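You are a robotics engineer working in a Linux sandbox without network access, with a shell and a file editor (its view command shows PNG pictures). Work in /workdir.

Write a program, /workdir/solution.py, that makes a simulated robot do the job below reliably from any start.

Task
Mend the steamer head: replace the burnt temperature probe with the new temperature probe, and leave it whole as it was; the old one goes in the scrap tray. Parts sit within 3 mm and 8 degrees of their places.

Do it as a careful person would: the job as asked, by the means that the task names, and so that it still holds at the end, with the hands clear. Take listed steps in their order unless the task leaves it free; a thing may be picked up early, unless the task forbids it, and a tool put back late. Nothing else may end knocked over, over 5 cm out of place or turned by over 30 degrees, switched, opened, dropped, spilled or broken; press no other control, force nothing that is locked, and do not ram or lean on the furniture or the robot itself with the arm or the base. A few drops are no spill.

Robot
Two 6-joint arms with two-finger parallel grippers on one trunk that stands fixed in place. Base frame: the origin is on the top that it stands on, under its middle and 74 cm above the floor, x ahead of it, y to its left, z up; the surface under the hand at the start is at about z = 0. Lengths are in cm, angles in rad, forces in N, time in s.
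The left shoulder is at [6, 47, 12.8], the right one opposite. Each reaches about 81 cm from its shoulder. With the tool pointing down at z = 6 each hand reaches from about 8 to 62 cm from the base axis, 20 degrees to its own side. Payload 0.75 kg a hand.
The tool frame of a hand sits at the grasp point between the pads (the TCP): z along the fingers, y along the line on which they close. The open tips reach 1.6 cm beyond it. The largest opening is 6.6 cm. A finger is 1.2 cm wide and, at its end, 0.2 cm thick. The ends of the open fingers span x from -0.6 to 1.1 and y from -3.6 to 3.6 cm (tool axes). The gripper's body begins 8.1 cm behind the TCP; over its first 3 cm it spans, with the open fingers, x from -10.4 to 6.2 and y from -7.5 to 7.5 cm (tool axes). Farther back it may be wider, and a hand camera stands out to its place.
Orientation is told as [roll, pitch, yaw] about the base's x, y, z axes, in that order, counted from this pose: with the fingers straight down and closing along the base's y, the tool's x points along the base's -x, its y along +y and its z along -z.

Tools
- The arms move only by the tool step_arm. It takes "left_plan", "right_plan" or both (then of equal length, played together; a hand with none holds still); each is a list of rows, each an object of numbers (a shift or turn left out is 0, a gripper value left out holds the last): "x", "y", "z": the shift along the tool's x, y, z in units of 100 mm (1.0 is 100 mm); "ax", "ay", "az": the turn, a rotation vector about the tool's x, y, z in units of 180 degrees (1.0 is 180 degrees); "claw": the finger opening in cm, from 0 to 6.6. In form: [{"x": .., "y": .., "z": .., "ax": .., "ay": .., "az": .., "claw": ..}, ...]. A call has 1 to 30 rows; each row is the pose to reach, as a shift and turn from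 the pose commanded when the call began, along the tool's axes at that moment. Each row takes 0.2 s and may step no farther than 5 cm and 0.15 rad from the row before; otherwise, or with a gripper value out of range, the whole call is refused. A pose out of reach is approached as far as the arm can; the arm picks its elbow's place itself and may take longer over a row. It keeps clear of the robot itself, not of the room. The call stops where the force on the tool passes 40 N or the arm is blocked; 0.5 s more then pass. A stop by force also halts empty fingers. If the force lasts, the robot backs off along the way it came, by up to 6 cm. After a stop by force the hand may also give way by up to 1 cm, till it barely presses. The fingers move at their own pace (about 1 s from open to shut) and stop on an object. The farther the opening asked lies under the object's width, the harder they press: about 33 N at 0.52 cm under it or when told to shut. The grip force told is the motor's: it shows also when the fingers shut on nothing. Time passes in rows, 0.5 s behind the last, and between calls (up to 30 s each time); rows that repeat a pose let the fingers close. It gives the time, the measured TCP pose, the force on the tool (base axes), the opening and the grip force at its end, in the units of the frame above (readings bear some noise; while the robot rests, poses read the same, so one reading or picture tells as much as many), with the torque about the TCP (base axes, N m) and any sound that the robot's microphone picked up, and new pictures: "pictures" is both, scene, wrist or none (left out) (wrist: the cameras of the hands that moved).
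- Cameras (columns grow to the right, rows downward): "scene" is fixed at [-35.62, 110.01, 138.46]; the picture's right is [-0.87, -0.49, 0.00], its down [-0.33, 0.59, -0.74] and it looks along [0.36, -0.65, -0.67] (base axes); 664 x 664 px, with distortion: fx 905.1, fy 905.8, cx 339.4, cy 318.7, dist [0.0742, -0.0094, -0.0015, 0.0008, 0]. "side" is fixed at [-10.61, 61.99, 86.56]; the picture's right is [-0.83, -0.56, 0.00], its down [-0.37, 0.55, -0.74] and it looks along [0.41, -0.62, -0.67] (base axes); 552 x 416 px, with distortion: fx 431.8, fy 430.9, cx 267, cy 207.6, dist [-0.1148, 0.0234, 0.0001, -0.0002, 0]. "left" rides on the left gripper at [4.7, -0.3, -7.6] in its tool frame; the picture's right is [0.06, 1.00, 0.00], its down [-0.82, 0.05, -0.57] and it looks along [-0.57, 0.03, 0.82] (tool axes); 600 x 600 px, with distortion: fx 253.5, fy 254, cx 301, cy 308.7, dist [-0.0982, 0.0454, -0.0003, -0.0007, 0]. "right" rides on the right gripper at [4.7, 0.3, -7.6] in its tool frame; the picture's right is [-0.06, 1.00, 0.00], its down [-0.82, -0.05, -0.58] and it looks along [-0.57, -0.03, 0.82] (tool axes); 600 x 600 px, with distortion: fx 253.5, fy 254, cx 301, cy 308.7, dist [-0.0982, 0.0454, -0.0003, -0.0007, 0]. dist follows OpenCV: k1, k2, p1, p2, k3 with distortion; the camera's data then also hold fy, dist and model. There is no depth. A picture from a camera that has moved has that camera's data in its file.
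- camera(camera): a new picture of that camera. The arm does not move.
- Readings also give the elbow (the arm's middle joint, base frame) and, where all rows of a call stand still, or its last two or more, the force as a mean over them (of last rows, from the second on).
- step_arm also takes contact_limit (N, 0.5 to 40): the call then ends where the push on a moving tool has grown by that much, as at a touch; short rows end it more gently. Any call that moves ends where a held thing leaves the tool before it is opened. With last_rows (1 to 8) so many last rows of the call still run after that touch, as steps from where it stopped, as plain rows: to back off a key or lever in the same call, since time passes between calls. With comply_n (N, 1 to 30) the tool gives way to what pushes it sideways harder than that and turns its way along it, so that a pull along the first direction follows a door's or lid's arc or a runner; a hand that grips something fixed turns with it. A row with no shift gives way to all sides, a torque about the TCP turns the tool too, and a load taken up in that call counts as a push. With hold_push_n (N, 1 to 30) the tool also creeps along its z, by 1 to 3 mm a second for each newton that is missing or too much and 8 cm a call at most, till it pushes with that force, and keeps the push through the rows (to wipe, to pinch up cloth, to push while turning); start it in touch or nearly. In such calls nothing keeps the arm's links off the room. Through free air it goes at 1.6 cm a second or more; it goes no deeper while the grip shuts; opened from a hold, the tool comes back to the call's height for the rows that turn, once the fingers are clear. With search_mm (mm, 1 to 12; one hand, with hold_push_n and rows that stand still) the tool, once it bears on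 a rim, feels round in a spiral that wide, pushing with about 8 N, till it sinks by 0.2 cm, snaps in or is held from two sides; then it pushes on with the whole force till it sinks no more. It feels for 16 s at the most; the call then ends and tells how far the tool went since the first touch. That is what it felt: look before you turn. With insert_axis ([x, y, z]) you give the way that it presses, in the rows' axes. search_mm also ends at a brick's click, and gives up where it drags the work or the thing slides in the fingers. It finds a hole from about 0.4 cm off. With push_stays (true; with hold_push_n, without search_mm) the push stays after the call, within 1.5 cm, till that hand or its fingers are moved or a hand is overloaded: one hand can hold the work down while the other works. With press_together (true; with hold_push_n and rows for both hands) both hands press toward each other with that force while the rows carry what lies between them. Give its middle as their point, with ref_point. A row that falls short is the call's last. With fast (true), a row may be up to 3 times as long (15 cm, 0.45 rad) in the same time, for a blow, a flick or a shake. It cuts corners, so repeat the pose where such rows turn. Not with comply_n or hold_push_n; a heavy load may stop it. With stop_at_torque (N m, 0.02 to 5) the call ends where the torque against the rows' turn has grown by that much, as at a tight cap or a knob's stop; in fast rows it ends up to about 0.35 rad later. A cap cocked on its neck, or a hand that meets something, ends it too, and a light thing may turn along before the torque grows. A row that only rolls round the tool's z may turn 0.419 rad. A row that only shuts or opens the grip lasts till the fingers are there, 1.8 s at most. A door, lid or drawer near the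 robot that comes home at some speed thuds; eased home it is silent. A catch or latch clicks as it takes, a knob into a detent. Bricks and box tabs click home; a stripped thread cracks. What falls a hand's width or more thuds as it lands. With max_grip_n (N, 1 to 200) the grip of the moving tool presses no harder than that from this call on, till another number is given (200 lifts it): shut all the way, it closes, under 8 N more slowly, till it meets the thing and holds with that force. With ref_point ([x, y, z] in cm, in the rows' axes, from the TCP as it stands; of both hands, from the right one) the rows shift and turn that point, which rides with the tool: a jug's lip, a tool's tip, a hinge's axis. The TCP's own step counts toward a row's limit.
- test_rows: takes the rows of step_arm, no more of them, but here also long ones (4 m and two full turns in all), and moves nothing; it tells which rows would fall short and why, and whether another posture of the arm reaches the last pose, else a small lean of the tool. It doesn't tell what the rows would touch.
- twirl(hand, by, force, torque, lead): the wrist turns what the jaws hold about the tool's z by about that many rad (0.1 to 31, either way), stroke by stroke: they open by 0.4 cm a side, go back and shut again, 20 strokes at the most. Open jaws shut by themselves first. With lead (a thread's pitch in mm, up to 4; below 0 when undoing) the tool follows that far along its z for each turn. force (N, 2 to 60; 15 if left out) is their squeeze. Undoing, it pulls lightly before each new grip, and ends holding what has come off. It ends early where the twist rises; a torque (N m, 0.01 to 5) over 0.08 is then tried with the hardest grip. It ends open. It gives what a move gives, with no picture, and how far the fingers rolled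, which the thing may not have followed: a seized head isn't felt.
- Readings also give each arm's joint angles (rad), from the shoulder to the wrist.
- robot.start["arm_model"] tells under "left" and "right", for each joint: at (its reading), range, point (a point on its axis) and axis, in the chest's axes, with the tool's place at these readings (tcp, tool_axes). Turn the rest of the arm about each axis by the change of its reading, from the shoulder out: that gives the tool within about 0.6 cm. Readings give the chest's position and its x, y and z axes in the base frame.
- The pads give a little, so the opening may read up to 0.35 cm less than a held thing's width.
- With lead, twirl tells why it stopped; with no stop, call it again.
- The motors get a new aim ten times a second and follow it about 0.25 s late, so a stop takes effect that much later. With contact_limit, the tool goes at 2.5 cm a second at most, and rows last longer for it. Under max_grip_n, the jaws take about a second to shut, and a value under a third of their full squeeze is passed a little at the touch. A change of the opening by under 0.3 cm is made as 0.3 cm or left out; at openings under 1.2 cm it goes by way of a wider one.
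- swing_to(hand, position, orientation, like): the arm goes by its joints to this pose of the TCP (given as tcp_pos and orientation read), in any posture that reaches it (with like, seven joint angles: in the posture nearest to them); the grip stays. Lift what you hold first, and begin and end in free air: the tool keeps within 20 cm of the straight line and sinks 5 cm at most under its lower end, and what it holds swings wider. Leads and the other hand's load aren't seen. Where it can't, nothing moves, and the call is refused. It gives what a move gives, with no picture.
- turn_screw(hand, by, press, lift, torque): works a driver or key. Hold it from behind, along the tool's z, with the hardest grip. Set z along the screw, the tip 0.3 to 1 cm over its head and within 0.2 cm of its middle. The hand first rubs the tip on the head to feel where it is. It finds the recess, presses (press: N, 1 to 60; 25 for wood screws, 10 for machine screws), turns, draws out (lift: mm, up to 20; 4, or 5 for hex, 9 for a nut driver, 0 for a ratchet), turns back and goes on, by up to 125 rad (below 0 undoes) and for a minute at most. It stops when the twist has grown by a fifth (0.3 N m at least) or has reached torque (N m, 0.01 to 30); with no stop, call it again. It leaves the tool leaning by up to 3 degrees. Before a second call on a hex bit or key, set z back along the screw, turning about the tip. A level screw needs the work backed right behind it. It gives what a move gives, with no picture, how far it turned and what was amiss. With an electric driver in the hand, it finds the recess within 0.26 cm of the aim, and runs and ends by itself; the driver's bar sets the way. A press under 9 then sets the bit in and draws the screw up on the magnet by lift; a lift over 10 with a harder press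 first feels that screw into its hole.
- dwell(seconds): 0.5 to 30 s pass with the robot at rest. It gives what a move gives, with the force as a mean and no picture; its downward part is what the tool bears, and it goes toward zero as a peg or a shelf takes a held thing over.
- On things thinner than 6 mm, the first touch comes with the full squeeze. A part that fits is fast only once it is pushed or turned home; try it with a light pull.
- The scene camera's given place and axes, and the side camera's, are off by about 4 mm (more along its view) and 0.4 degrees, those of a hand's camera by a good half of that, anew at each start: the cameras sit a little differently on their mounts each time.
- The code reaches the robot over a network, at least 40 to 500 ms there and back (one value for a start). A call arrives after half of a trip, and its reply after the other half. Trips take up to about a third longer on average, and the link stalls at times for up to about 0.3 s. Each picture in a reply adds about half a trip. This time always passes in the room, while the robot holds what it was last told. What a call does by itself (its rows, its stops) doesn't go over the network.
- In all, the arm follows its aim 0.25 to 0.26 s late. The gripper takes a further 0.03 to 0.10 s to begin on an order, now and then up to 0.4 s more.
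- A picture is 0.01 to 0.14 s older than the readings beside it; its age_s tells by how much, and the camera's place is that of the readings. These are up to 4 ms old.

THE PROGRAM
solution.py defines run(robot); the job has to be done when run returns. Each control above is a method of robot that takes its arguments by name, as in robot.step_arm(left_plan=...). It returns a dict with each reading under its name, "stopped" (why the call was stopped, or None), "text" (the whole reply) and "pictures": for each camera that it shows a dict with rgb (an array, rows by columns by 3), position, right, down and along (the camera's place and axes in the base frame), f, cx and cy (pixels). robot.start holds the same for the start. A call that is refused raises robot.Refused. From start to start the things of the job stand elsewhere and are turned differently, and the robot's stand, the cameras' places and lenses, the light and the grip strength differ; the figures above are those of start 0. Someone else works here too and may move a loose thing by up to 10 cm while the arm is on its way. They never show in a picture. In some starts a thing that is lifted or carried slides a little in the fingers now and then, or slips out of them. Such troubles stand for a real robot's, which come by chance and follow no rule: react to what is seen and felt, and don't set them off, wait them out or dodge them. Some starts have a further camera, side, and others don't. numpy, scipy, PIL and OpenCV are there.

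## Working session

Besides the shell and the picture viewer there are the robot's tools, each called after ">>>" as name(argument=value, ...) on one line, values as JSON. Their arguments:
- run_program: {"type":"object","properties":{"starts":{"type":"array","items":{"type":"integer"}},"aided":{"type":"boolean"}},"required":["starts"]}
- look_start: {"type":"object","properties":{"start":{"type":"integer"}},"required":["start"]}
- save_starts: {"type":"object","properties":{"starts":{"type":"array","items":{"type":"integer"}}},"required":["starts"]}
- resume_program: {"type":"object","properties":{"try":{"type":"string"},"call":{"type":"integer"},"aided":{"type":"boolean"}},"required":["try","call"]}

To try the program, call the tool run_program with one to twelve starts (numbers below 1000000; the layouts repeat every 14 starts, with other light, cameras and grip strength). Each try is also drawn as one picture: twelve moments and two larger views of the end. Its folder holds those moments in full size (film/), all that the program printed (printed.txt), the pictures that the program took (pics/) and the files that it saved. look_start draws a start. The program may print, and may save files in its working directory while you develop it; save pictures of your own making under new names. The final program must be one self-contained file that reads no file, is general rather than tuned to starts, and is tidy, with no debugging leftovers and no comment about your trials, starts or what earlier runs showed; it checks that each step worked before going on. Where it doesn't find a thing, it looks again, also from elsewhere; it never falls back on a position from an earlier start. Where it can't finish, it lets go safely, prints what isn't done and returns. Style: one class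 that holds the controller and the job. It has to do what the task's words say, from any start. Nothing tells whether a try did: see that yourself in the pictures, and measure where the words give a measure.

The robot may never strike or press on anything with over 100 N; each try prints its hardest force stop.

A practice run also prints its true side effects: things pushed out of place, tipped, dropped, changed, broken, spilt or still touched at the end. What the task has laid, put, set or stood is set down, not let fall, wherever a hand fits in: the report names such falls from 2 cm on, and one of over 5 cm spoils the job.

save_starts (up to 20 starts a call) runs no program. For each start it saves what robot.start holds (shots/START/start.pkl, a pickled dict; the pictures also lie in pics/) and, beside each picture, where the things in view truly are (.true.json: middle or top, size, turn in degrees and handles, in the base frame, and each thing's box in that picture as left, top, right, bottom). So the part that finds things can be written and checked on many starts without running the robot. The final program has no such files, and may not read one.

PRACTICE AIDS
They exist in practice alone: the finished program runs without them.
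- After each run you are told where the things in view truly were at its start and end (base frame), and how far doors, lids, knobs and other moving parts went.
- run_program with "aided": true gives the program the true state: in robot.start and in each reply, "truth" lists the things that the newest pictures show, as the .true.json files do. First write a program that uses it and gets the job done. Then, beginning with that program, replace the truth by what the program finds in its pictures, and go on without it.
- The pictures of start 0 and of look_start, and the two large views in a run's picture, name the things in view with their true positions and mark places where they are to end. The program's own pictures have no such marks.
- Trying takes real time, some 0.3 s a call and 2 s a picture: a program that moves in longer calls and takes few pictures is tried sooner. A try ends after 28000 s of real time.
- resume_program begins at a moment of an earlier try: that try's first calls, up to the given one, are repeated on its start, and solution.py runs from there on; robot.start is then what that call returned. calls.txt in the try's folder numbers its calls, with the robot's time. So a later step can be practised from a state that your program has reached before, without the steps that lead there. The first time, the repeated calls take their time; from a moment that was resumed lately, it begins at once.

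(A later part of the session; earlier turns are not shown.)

View /tmp/m.png

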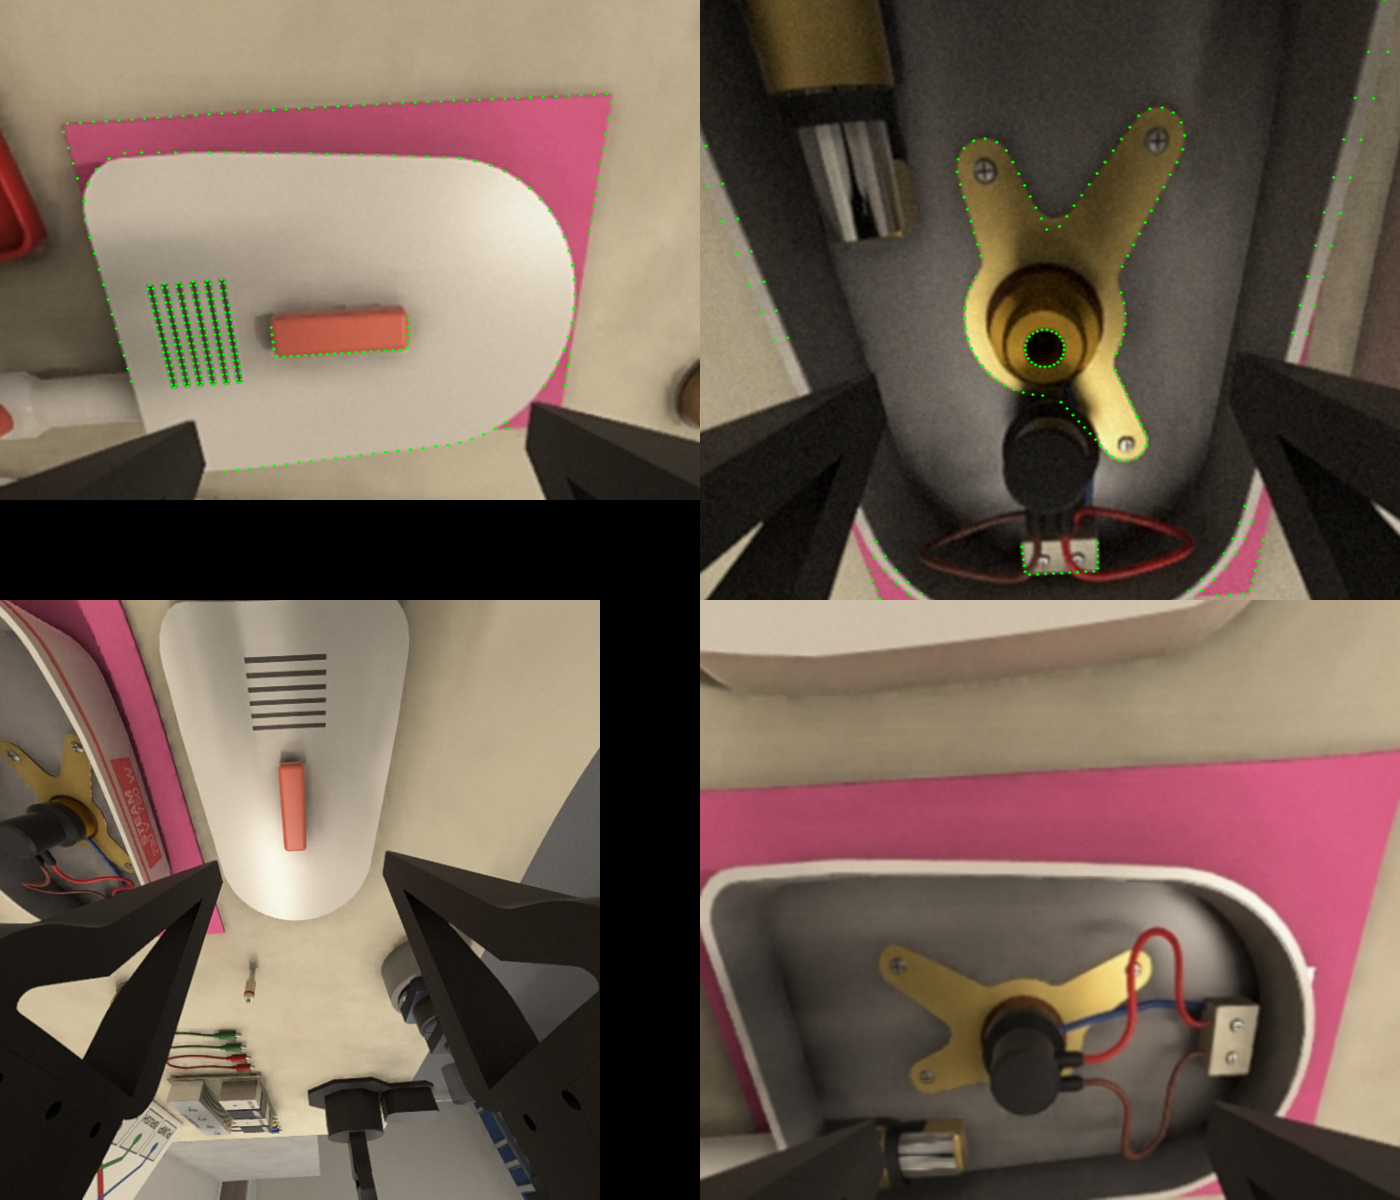

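```bash
cd /workdir && ls -la . dev runs && cat dev/base.py
```

```text
.:
total 52
drwxr-xr-x  7 agent agent 4096 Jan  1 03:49 .
drwxr-xr-x 22 root  root  4096 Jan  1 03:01 ..
drwxr-xr-x  2 agent agent 4096 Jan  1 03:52 dev
-rw-r--r--  1 agent agent  691 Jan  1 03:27 mont.py
drwxr-xr-x  2 agent agent 4096 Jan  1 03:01 pics
-rwxr-xr-x  1 agent agent  108 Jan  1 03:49 pr.sh
drwxr-xr-x 11 agent agent 4096 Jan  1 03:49 runs
drwxr-xr-x 22 agent agent 4096 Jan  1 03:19 shots
-rw-r--r--  1 agent agent  532 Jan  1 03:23 show_truth.py
-rw-r--r--  1 agent agent 4329 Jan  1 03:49 solution.py
drwxr-xr-x  3 agent agent 4096 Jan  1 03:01 start0

dev:
total 524672
drwxr-xr-x 2 agent agent      4096 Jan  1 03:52 .
drwxr-xr-x 7 agent agent      4096 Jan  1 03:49 ..
-rw-r--r-- 1 agent agent 277216107 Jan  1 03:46 ba.pkl
-rw-r--r-- 1 agent agent      8492 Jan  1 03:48 ba.py
-rw-r--r-- 1 agent agent 259965122 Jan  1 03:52 ba2.pkl
-rw-r--r-- 1 agent agent      2879 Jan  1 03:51 ba2.py
-rw-r--r-- 1 agent agent      3760 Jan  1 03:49 base.py
-rw-r--r-- 1 agent agent      1267 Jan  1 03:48 fing.pkl
-rw-r--r-- 1 agent agent      2914 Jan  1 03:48 fing.py
-rw-r--r-- 1 agent agent      6932 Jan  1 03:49 vis.py
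-rw-r--r-- 1 agent agent      1434 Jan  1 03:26 x1.py
-rw-r--r-- 1 agent agent      1146 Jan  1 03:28 x2.py
-rw-r--r-- 1 agent agent      2007 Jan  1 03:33 x3.py
-rw-r--r-- 1 agent agent       746 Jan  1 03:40 x4.py
-rw-r--r-- 1 agent agent      2518 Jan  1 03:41 x5.py
-rw-r--r-- 1 agent agent       569 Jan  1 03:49 x6.py

runs:
total 44
drwxr-xr-x 11 agent agent 4096 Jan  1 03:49 .
drwxr-xr-x  7 agent agent 4096 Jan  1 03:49 ..
drwxr-xr-x  4 agent agent 4096 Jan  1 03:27 002_start1
drwxr-xr-x  4 agent agent 4096 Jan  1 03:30 003_start1
drwxr-xr-x  4 agent agent 4096 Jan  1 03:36 004_start1
drwxr-xr-x  4 agent agent 4096 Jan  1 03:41 005_start1
drwxr-xr-x  4 agent agent 4096 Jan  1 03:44 006_start2
drwxr-xr-x  4 agent agent 4096 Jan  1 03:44 006_start3
drwxr-xr-x  4 agent agent 4096 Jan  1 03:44 006_start4
drwxr-xr-x  4 agent agent 4096 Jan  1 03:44 006_start5
drwxr-xr-x  4 agent agent 4096 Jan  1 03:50 007_start3
import numpy as np, cv2, pickle
from scipy.spatial.transform import Rotation as Ro
np.set_printoptions(precision=2, suppress=True, linewidth=200)
R0 = np.diag([-1., 1., -1.])
def rot(roll=0, pitch=0, yaw=0):
    return Ro.from_euler('xyz', [roll, pitch, yaw]).as_matrix() @ R0
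def down(yaw=0, lean=0):
    return Ro.from_euler('z', yaw).as_matrix() @ Ro.from_euler('y', lean).as_matrix() @ R0
def plog(*a):
    with open('log.txt', 'a') as f: print(*a, file=f)
class Dev:
    def __init__(s, robot):
        s.r = robot; s.last = robot.start; s.log = []
        s.cmd = {h: s.pose(h) for h in ('left', 'right')}
    def pose(s, h='right'):
        return np.array(s.last[h + '_tcp_pos']), rot(*s.last[h + '_orientation'])
    def note(s, tag, h='right'):
        r = s.last; p, R = s.pose(h); cp, cR = s.cmd[h]
        plog(tag, 't', r['time'], 'pos', p, 'd', p - cp, 'dR', np.degrees(Ro.from_matrix(R @ cR.T).as_rotvec()), 'F', r[h + '_wrist_force'], 'T', r[h + '_torque'], 'open', r[h + '_opening'], r[h + '_finger_force'], 'stop', r['stopped'])
        s.log.append((tag, r, dict(s.cmd)))
    def go(s, p=None, R=None, claw=None, h='right', step=3., hold=0, tag='', **kw):
        p0, Q0 = s.cmd[h]
        p = p0 if p is None else np.array(p, float); R = Q0 if R is None else R
        d = Q0.T @ (p - p0); w = Ro.from_matrix(Q0.T @ R).as_rotvec()
        n = max(1, int(np.ceil(max(np.linalg.norm(d) / step, np.linalg.norm(w) / .14))))
        n = min(n, 30 - hold)
        rows = []
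        for i in list(range(1, n + 1)) + [n] * hold:
            row = dict(zip(('x', 'y', 'z', 'ax', 'ay', 'az'), map(float, np.r_[d / 10, w / np.pi] * i / n)))
            if claw is not None: row['claw'] = claw
            rows.append(row)
        s.last = s.r.step_arm(**{h + '_plan': rows}, **kw)
        s.cmd[h] = (p, R)
        s.note(tag, h)
        if s.last['stopped']: s.cmd[h] = s.pose(h)
        for k in s.last:
            if 'sound' in k or 'hear' in k: plog('   ', k, s.last[k])
        return s.last
    def save(s):
        pickle.dump(s.log, open('log.pkl', 'wb'))
    def tr(s, *names):
        for t in s.last.get('truth', []):
            if any(n in t['name'] for n in names): plog('     ', {k: v for k, v in t.items() if k != 'box'})
    def thing(s, name):
        for t in s.last.get('truth', []):
            if name in t['name']: return t
    def at(s, p, R=None, h='right', n=4, tol=.05, tag='', pictures=None, **kw):
        R = s.cmd[h][1] if R is None else R
        s.go(p, R, h=h, hold=2, tag=tag, **kw)
        for i in range(n):
            q, Q = s.pose(h); e = np.array(p) - q; w = Ro.from_matrix(R @ Q.T).as_rotvec()
            if np.linalg.norm(e) < tol and np.linalg.norm(w) < .005: break
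            s.go(s.cmd[h][0] + e, Ro.from_rotvec(w).as_matrix() @ s.cmd[h][1], h=h, hold=2, tag='   fix')
        if pictures: s.go(h=h, pictures=pictures, tag='   pic')
JI = [0, 1, 3, 4, 5, 6]
def fk(am, q, chest):
    """joint points, axes, tcp, R in the base frame; q has 6 entries"""
    R = np.eye(3); t = np.array(chest, float); pts, axs = [], []
    for j, qi in zip(JI, q):
        a = np.array(am['axis'][j]); a = a/np.linalg.norm(a); p = np.array(am['point'][j])
        pts.append(R @ p + t); axs.append(R @ a)
        Q = Ro.from_rotvec(a*(qi - am['at'][j])).as_matrix(); t = t + R @ (p - Q @ p); R = R @ Q
    U, _, V = np.linalg.svd(np.array(am['tool_axes']).T)
    return np.array(pts), np.array(axs), R @ am['tcp'] + t, R @ U @ V
def jac(pts, axs, p): return np.r_[np.cross(axs, p - pts).T, axs.T]
def ik(am, q, chest, p, R):
    q = np.array(q, float)
    for _ in range(8):
        pts, axs, t, Q = fk(am, q, chest); q += np.linalg.solve(jac(pts, axs, t), np.r_[p - t, Ro.from_matrix(R @ Q.T).as_rotvec()])
    return q
```

```bash
cd /workdir && cat dev/vis.py dev/ba.py
```

```text
import numpy as np, cv2, json, pickle, glob, os
from scipy.spatial.transform import Rotation as Ro
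np.set_printoptions(precision=3, suppress=True, linewidth=200)
R0 = np.diag([-1., 1., -1.])
def load(path):
    c = json.load(open(path.replace('.png', '.json')))
    c['rgb'] = cv2.imread(path)[..., ::-1].copy()
    A = np.array([c['right'], c['down'], c['along']]).T
    U, _, V = np.linalg.svd(A); c['R'] = U @ V; c['p'] = np.array(c['position'], float); c['path'] = path
    return c
def proj(c, P, R=None, p=None):
    R = c['R'] if R is None else R; p = c['p'] if p is None else p
    q = (np.asarray(P, float) - p) @ R
    z = np.maximum(q[..., 2], 1e-3); x = q[..., 0] / z; y = q[..., 1] / z
    k1, k2, p1, p2, k3 = c['dist']; r = x * x + y * y; g = 1 + r * (k1 + r * (k2 + r * k3))
    return np.stack([c['f'] * (x * g + 2 * p1 * x * y + p2 * (r + 2 * x * x)) + c['cx'], c['fy'] * (y * g + p1 * (r + 2 * y * y) + 2 * p2 * x * y) + c['cy']], -1)
def ray(c, uv, R=None):
    R = c['R'] if R is None else R
    K = np.array([[c['f'], 0, c['cx']], [0, c['fy'], c['cy']], [0, 0, 1]])
    n = cv2.undistortPointsIter(np.array(uv, float).reshape(-1, 1, 2), K, np.array(c['dist'], float), None, None, (3, 50, 1e-9)).reshape(-1, 2)
    return np.c_[n, np.ones(len(n))] @ R.T
def ortho(c, z, x0, x1, y0, y1, s=30, grid=True):
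    # columns: y grows to the right; rows: x grows downward
    Y, X = np.meshgrid(np.arange(y0, y1, 1 / s), np.arange(x0, x1, 1 / s))
    uv = proj(c, np.stack([X, Y, np.full_like(X, z)], -1)).astype(np.float32)
    im = cv2.remap(c['rgb'], uv[..., 0], uv[..., 1], cv2.INTER_CUBIC)
    im = (255 * (im / 255.) ** .7).astype(np.uint8)
    if grid:
        for x in range(int(np.ceil(x0)), int(x1) + 1):
            for y in range(int(np.ceil(y0)), int(y1) + 1):
                cv2.circle(im, (int((y - y0) * s), int((x - x0) * s)), 2 if x % 5 == 0 and y % 5 == 0 else 0, (0, 255, 0), -1)
            if x % 2 == 0: cv2.putText(im, str(x), (0, int((x - x0) * s) + 4), 0, .4, (0, 255, 255))
        for y in range(int(np.ceil(y0)), int(y1) + 1):
            if y % 2 == 0: cv2.putText(im, str(y), (int((y - y0) * s) - 10, 10), 0, .4, (0, 255, 255))
    return im
def show(ims, cols=2, path='/tmp/m.png'):
    h = max(i.shape[0] for i in ims); w = max(i.shape[1] for i in ims)
    W = np.zeros((h * ((len(ims) + cols - 1) // cols), w * cols, 3), np.uint8)
    for k, i in enumerate(ims):
        if i.ndim == 2: i = np.dstack([i] * 3)
        W[h * (k // cols):h * (k // cols) + i.shape[0], w * (k % cols):w * (k % cols) + i.shape[1]] = i
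    cv2.imwrite(path, W[..., ::-1])

GRAY, RED, BRASS = (1/3, 1/3, 1/3), (1., -1., 0.), (.3, .7, -1.)
def hull(circles, z, gap=.35):
    """points and outward normals round the convex hull of circles (x, y, r), given counter-clockwise"""
    C = np.array(circles, float); n = len(C); P, N = [], []
    if n == 1:
        a = np.linspace(0, 2*np.pi, max(12, int(2*np.pi*C[0,2]/gap)), endpoint=False); N = np.c_[np.cos(a), np.sin(a)]; P = C[0,:2] + C[0,2]*N
        return np.c_[P, np.full(len(P), z)], np.c_[N, np.zeros(len(P))]
    d = np.roll(C, -1, 0) - C; L = np.hypot(d[:,0], d[:,1])
    ang = np.arctan2(d[:,1], d[:,0]) - np.arccos(np.clip(-d[:,2]/L, -1, 1))
    for i in range(n):
        span = (ang[i] - ang[i-1]) % (2*np.pi); k = int(span*C[i,2]/gap + .5)
        for a in ang[i-1] + span*(np.arange(k)+.5)/max(k,1):
            v = np.array([np.cos(a), np.sin(a)]); P.append(C[i,:2] + C[i,2]*v); N.append(v)
        v = np.array([np.cos(ang[i]), np.sin(ang[i])]); j = (i+1) % n
        a, b = C[i,:2] + C[i,2]*v, C[j,:2] + C[j,2]*v; k = int(np.linalg.norm(b-a)/gap + .5)
        for t in (np.arange(k)+.5)/max(k,1): P.append(a + t*(b-a)); N.append(v)
    P, N = np.array(P), np.array(N)
    return np.c_[P, np.full(len(P), z)], np.c_[N, np.zeros(len(P))]
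ANG = np.linspace(0, 2*np.pi, 720, endpoint=False); DIRS = np.c_[np.cos(ANG), np.sin(ANG)]
def hull_sdf(circles, Q):
    C = np.array(circles, float); n = len(C)
    rel = Q[:, None, :2] - C[None, :, :2]
    dirs = rel / np.linalg.norm(rel, axis=2, keepdims=True)
    if n > 1:
        d = np.roll(C, -1, 0) - C; L = np.hypot(d[:,0], d[:,1])
        ang = np.arctan2(d[:,1], d[:,0]) - np.arccos(np.clip(-d[:,2]/L, -1, 1))
        dirs = np.concatenate([dirs, np.broadcast_to(np.c_[np.cos(ang), np.sin(ang)], dirs.shape)], 1)
    return ((dirs * Q[:, None, :2]).sum(2) - (dirs @ C[:, :2].T + C[:, 2]).max(2)).max(1)
def box(x0, x1, y0, y1, r=0.): return [(x1-r, y0+r, r), (x1-r, y1-r, r), (x0+r, y1-r, r), (x0+r, y0+r, r)]
def dee(w, y0, r, y1, rn): return [(w-r, y0+r, r), (0, y1-rn, rn), (-w+r, y0+r, r)]
def edges(c, uv, nrm, chan, reach, least=4.):
    """offset along nrm of the strongest fall of the channel"""
    if 'img' not in c: c['img'] = cv2.GaussianBlur(c['rgb'].astype(np.float32), (0, 0), .7)
    t = np.arange(-reach-1, reach+1.01, .5); tan = nrm[:, ::-1] * [1, -1]; prof = 0
    for s in (-1.5, 0, 1.5):
        g = (uv[:, None] + s*tan[:, None] + t[None, :, None]*nrm[:, None]).astype(np.float32)
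        prof = prof + cv2.remap(c['img'], g[..., 0], g[..., 1], cv2.INTER_LINEAR, borderMode=cv2.BORDER_REPLICATE)/3
    v = (prof * np.asarray(chan, float).reshape(-1, 1, 3)).sum(2)
    G = (v[:, :-4] - v[:, 4:]); tt = t[2:-2]
    k = np.argmax(G * np.exp(-.5*(tt/reach)**2), 1); i = np.arange(len(uv))
    k = np.clip(k, 1, len(tt)-2)
    k = np.clip(k + np.argmax(np.stack([G[i, k-1], G[i, k], G[i, k+1]]), 0) - 1, 1, len(tt)-2)
    a, b, e = G[i, k-1], G[i, k], G[i, k+1]
    ok = (b >= a) & (b >= e) & (b > least)
    off = tt[k] + .5*np.clip(.5*(a-e)/np.minimum(a-2*b+e, -1e-6), -1, 1)
    return off, ok, b
def solve(f, v, scale, iters=4):
    """f gives (robust residuals, plain residuals)"""
    v = np.array(v, float)
    for _ in range(iters):
        a, b = f(v); r = np.r_[a, b]; w = np.r_[1/(1+(a/scale)**2), np.ones(len(b))]
        J = np.stack([(np.concatenate(f(v + 1e-5*e)) - r)/1e-5 for e in np.eye(len(v))], 1)
        H = J.T @ (J*w[:, None]); v = v - np.linalg.solve(H, J.T @ (w*r))
    return v, H
JI = [0, 1, 3, 4, 5, 6]
def fk(am, q, chest):
    """joint points, axes, tcp, R in the base frame; q has 6 entries"""
    R = np.eye(3); t = np.array(chest, float); pts, axs = [], []
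    for j, qi in zip(JI, q):
        a = np.array(am['axis'][j]); a = a/np.linalg.norm(a); p = np.array(am['point'][j])
        pts.append(R @ p + t); axs.append(R @ a)
        Q = Ro.from_rotvec(a*(qi - am['at'][j])).as_matrix(); t = t + R @ (p - Q @ p); R = R @ Q
    U, _, V = np.linalg.svd(np.array(am['tool_axes']).T)
    return np.array(pts), np.array(axs), R @ am['tcp'] + t, R @ U @ V
def jac(pts, axs, p): return np.r_[np.cross(axs, p - pts).T, axs.T]
def ik(am, q, chest, p, R):
    q = np.array(q, float)
    for _ in range(8):
        pts, axs, t, Q = fk(am, q, chest); q += np.linalg.solve(jac(pts, axs, t), np.r_[p - t, Ro.from_matrix(R @ Q.T).as_rotvec()])
    return q
from vis import *
from scipy.optimize import least_squares
from scipy.sparse import lil_matrix
import sys
O = np.array([31.6, -21., 0])
M0 = dict(mx=8.3, my0=-12.3, my1=13.3, mz=.1, rw=5.9, ry0=-8.9, rr=1.5, ry1=9.5, rn=5.3, rz=5., rt=.35,
  cw=6.6, cy0=-9.6, cr=2.2, cy1=10.2, cn=6., cz=7.4, vx=2.15, vy=-7.55, vd=.6, vw=.2, hx=.8, hy0=-2.6, hy1=3., hz=8.8,
  pr=2.35, pz=1.4, a1x=-2.9, a1y=-4.4, a2x=1.4, a2y=-3.9, a3x=-2.3, a3y=4.4, ae=.7, ar=1.3, br=.42, bz=3.3, tx=1.25, ty0=7., ty1=8.5, tz=3.)
def curves(m):
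    c = {'mat': (box(-m['mx'], m['mx'], m['my0'], m['my1']), m['mz'], RED, 1),
     'rim_in': (dee(m['rw'], m['ry0'], m['rr'], m['ry1'], m['rn']), m['rz'], GRAY, -1),
     'rim_out': (dee(m['rw']+m['rt'], m['ry0']-m['rt'], m['rr']+m['rt'], m['ry1']+m['rt'], m['rn']+m['rt']), m['rz'], (0, .5, .5), 1),
     'cover': (dee(m['cw'], m['cy0'], m['cr'], m['cy1'], m['cn']), m['cz'], (0, .3, .7), 1),
     'handle': (box(-m['hx'], m['hx'], m['hy0'], m['hy1'], .2), m['hz'], RED, 1),
     'disc': ([(0, 0, m['pr'])], m['pz'], BRASS, 1), 'bore': ([(0, 0, m['br'])], m['bz'], (.6, .4, 0), -1),
     'term': (box(-m['tx'], m['tx'], m['ty0'], m['ty1']), m['tz'], GRAY, 1)}
    for k in '123': c['arm'+k] = ([(0, 0, m['ar']), (m[f'a{k}x'], m[f'a{k}y'], m['ae'])], m['pz'], BRASS, 1)
    for k in range(6): c[f'vent{k}'] = (box(-m['vx'], m['vx'], m['vy']+k*m['vd']-m['vw']/2, m['vy']+k*m['vd']+m['vw']/2), m['cz'], GRAY, -1)
    return c
def cross(P, p, z): return P + (p - P) * ((z - P[:, 2]) / (p[2] - P[:, 2]))[:, None]
def samples(c, m, R, p):
    cv = curves(m); out = []
    names = ['mat', 'cover', 'handle'] + [f'vent{k}' for k in range(6)] if c['kind'] == 'closed' else ['mat', 'rim_in', 'rim_out', 'disc', 'arm1', 'arm2', 'arm3', 'term'] + (['bore'] if c['kind'] == 'empty' else [])
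    if 'dark' not in c:
        g = cv2.GaussianBlur(c['rgb'].max(2), (0, 0), 1); d = cv2.morphologyEx((g < 42).astype(np.uint8), cv2.MORPH_OPEN, np.ones((7, 7)))
        n, lab = cv2.connectedComponents(d); keep = set(lab[-1]) | set(lab[330:, 0]) | set(lab[330:, -1]); keep.discard(0)
        f = np.isin(lab, list(keep)); f[:245] = False
        c['dark'] = cv2.dilate(f.astype(np.uint8), np.ones((11, 11))) if c['kind'] == 'closed' else np.zeros((600, 600), np.uint8)
        o = c.get('opening', 6.6); yy, xx = np.mgrid[:600, :600]
        c['dark'] |= ((yy > 245) & (np.abs(xx - 303 - .06*(yy-255)) > o*12 - 6 + np.maximum(yy-285, 0)*(.03+o*.06))).astype(np.uint8)
    for nme in names:
        circ, z, ch, sg = cv[nme]
        P, N = hull(circ, z, .12 if nme == 'bore' else .6 if nme in ('mat', 'cover', 'rim_in', 'rim_out') else .3)
        ok = np.ones(len(P), bool); toward = ((p - P) * N).sum(1) > 0
        if nme == 'mat':
            ok &= (hull_sdf(cv['cover'][0], cross(P, p, m['cz'])) > .3) if c['kind'] == 'closed' else (hull_sdf(cv['rim_out'][0], cross(P, p, m['rz'])) > .3)
            ok &= hull_sdf(cv['cover'][0], cross(P, p, 3)) > .3
            ok &= ~((P[:, 1] < -12) & (P[:, 0] > -2.5)) & ~((P[:, 1] > 13) & (abs(P[:, 0]) < 2.5))
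        if nme in ('handle', 'rim_out'): ok &= ~toward
        if nme == 'cover': ok &= ~toward
        if nme == 'term': ok &= ~toward
        if nme.startswith('vent'): ok &= hull_sdf(cv['handle'][0], cross(P, p, m['hz'])) > .2
        if nme in ('disc', 'arm1', 'arm2', 'arm3'):
            for o in ('disc', 'arm1', 'arm2', 'arm3'):
                if o != nme: ok &= hull_sdf(cv[o][0], P) > .15
            ok &= hull_sdf(cv['rim_in'][0], cross(P, p, m['rz'])) < -.2
            for zz, r in ((2.6, 1.7), (3.4, 1.7), (5, 1.3), (6.6, 1.3)) if c['kind'] == 'open' else ((2.6, 1.7), (3.4, 1.2)):
                ok &= np.hypot(*cross(P, p, zz)[:, :2].T) > r
        uv = proj(c, P, R, p); ok &= (uv > 8).all(1) & (uv < 591).all(1) & (((P - p) @ R)[:, 2] > .55*np.linalg.norm(P - p, axis=1))
        ok[ok] &= c['dark'][uv[ok, 1].astype(int), uv[ok, 0].astype(int)] == 0
        if not ok.any(): continue
        P, N, uv = P[ok], N[ok], uv[ok]
        t = proj(c, P + .01*np.cross(N, [0, 0, 1]), R, p) - uv; n = t[:, ::-1]*[1, -1]; n /= np.linalg.norm(n, axis=1, keepdims=True)
        sc = ((proj(c, P + .01*N, R, p) - uv) * n).sum(1)*100; n *= np.sign(sc)[:, None]
        out.append((nme, P, uv, n, abs(sc), np.array(ch)*sg))
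    return out
def measure(c, m, reach):
    R, p = pose(c, c['x']); obs = []
    for nme, P, uv, n, sc, ch in samples(c, m, R, p):
        r = min(reach, 2.5) if nme.startswith('vent') else reach
        if nme.startswith('vent') and reach > 4: continue
        off, ok, b = edges(c, uv, n, ch, r)
        if ok.any(): obs.append((nme, (uv + off[:, None]*n)[ok], sc[ok], ray(c, (uv + off[:, None]*n)[ok], np.eye(3))))
    c['obs'] = obs
def pose(c, x): return Ro.from_rotvec(x[3:]).as_matrix() @ c['R'], c['p'] - O + x[:3]
def resid(c, x, cv, fs=1.):
    R, p = pose(c, x); out = []
    for nme, uv, sc, d in c['obs']:
        d = (d*[1/fs, 1/fs, 1]) @ R.T; Q = p + d*((cv[nme][1] - p[2])/d[:, 2])[:, None]
        out.append(hull_sdf(cv[nme][0], Q)*sc)
    return np.concatenate(out)
def fit1(c, m, reaches):
    cv = curves(m)
    for reach in reaches:
        measure(c, m, reach)
        c['x'] = solve(lambda x: (resid(c, x, cv), np.r_[x[:3], x[3:]*20]), c['x'], reach/5)[0]
def draw(c, m, k=2):
    im = cv2.resize(c['rgb'], None, fx=k, fy=k, interpolation=cv2.INTER_CUBIC); R, p = pose(c, c['x'])
    for nme, P, uv, n, sc, ch in samples(c, m, R, p):
        for u in uv: cv2.circle(im, tuple(int(v) for v in ((u+.5)*k-.5)*16), 14, (0, 255, 0), -1, cv2.LINE_AA, 4)
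    return im
def pics(run):
    log = pickle.load(open(f'../runs/{run}/log.pkl', 'rb')); fs = sorted(glob.glob(f'../runs/{run}/pics/*right.png'))
    L = [(t, r) for t, r, _ in log if 'right' in r.get('pictures', {})]
    out = []
    for f, (t, r) in zip(fs[-len(L):], L):
        c = load(f); c['tag'] = t; c['opening'] = r['right_opening']; c['run'] = run; c['x'] = np.zeros(6)
        c['tp'] = np.array(r['right_tcp_pos']); c['tR'] = Ro.from_euler('xyz', r['right_orientation']).as_matrix() @ R0; c['truth'] = r.get('truth'); c['q'] = r['right_joint angles']
        out.append(c)
    return out
if __name__ == '__main__':
    cs = []
    def add(L, idx, kind):
        for i in idx: L[i]['kind'] = kind; cs.append(L[i])
    L = pics('002_start1'); add(L, [0, 3, 4], 'closed'); add(L, [10, 11, 12, 13, 14], 'open')
    L = pics('004_start1'); add(L, [i for i, c in enumerate(L) if c['tag'] == 'look'], 'empty')
    for s in (2, 3, 4, 5):
        L = pics(f'006_start{s}'); add(L, [0, 5, 6], 'closed'); add(L, [13, 14, 15, 23, 24], 'open')
    m = dict(M0)
    for c in cs: fit1(c, m, (16, 10, 6))
    keys = [k for k in m if k not in ('cw', 'cy0', 'cy1')]
    runs = sorted({c['run'][-1] for c in cs})
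    for reach in (6, 4, 3, 2.5):
        for c in cs: fit1(c, m, (reach,))
        def unpack(v): return {**m, **dict(zip(keys, v[:len(keys)]))}, v[len(keys):len(keys)+len(runs)], v[len(keys)+len(runs):].reshape(-1, 6)
        def f(v):
            mm, fs, X = unpack(v); cv = curves(mm)
            return np.concatenate([np.r_[resid(c, x, cv, 1+fs[runs.index(c['run'][-1])]), x[:3]*.3, x[3:]*5] for c, x in zip(cs, X)] + [[(mm[k]-M0[k])*(100 if k == 'mz' else .3) for k in keys], fs*float(sys.argv[1])])
        v0 = np.r_[[m[k] for k in keys], np.zeros(len(runs)), np.concatenate([c['x'] for c in cs])]
        S = lil_matrix((len(f(v0)), len(v0))); S[:, :len(keys)+len(runs)] = 1; r = 0
        for i, c in enumerate(cs):
            n = len(resid(c, c['x'], curves(m))) + 6; S[r:r+n, len(keys)+len(runs)+6*i:len(keys)+len(runs)+6*i+6] = 1; r += n
        from scipy.optimize._numdiff import approx_derivative, group_columns
        S = S.tocsr(); grp = group_columns(S); v = v0
        for it in range(4):
            r = f(v); J = approx_derivative(f, v, method='2-point', abs_step=1e-5, sparsity=(S, grp)).toarray(); w = 1/(1+(r/(reach/6))**2); w[-len(keys)-len(runs):] = 1
            v = v - np.linalg.solve(J.T @ (J*w[:, None]), J.T @ (w*r))
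        m, fs, X = unpack(v)
        for c, x in zip(cs, X): c['x'] = x
        print(reach, np.median(abs(f(v))), fs)
    print({k: round(float(v), 3) for k, v in m.items()})
    for c in cs:
        r = resid(c, c['x'], curves(m)); print(c['path'][8:18], c['path'][-13:-10], c['kind'][:2], 'n', len(r), 'med %.2f' % np.median(abs(r)), 'dp(tool)', (c['tR'].T @ c['x'][:3]).round(2), 'dR(base)', np.degrees(c['x'][3:]).round(1))
    pickle.dump((m, cs), open('ba.pkl', 'wb'))
```

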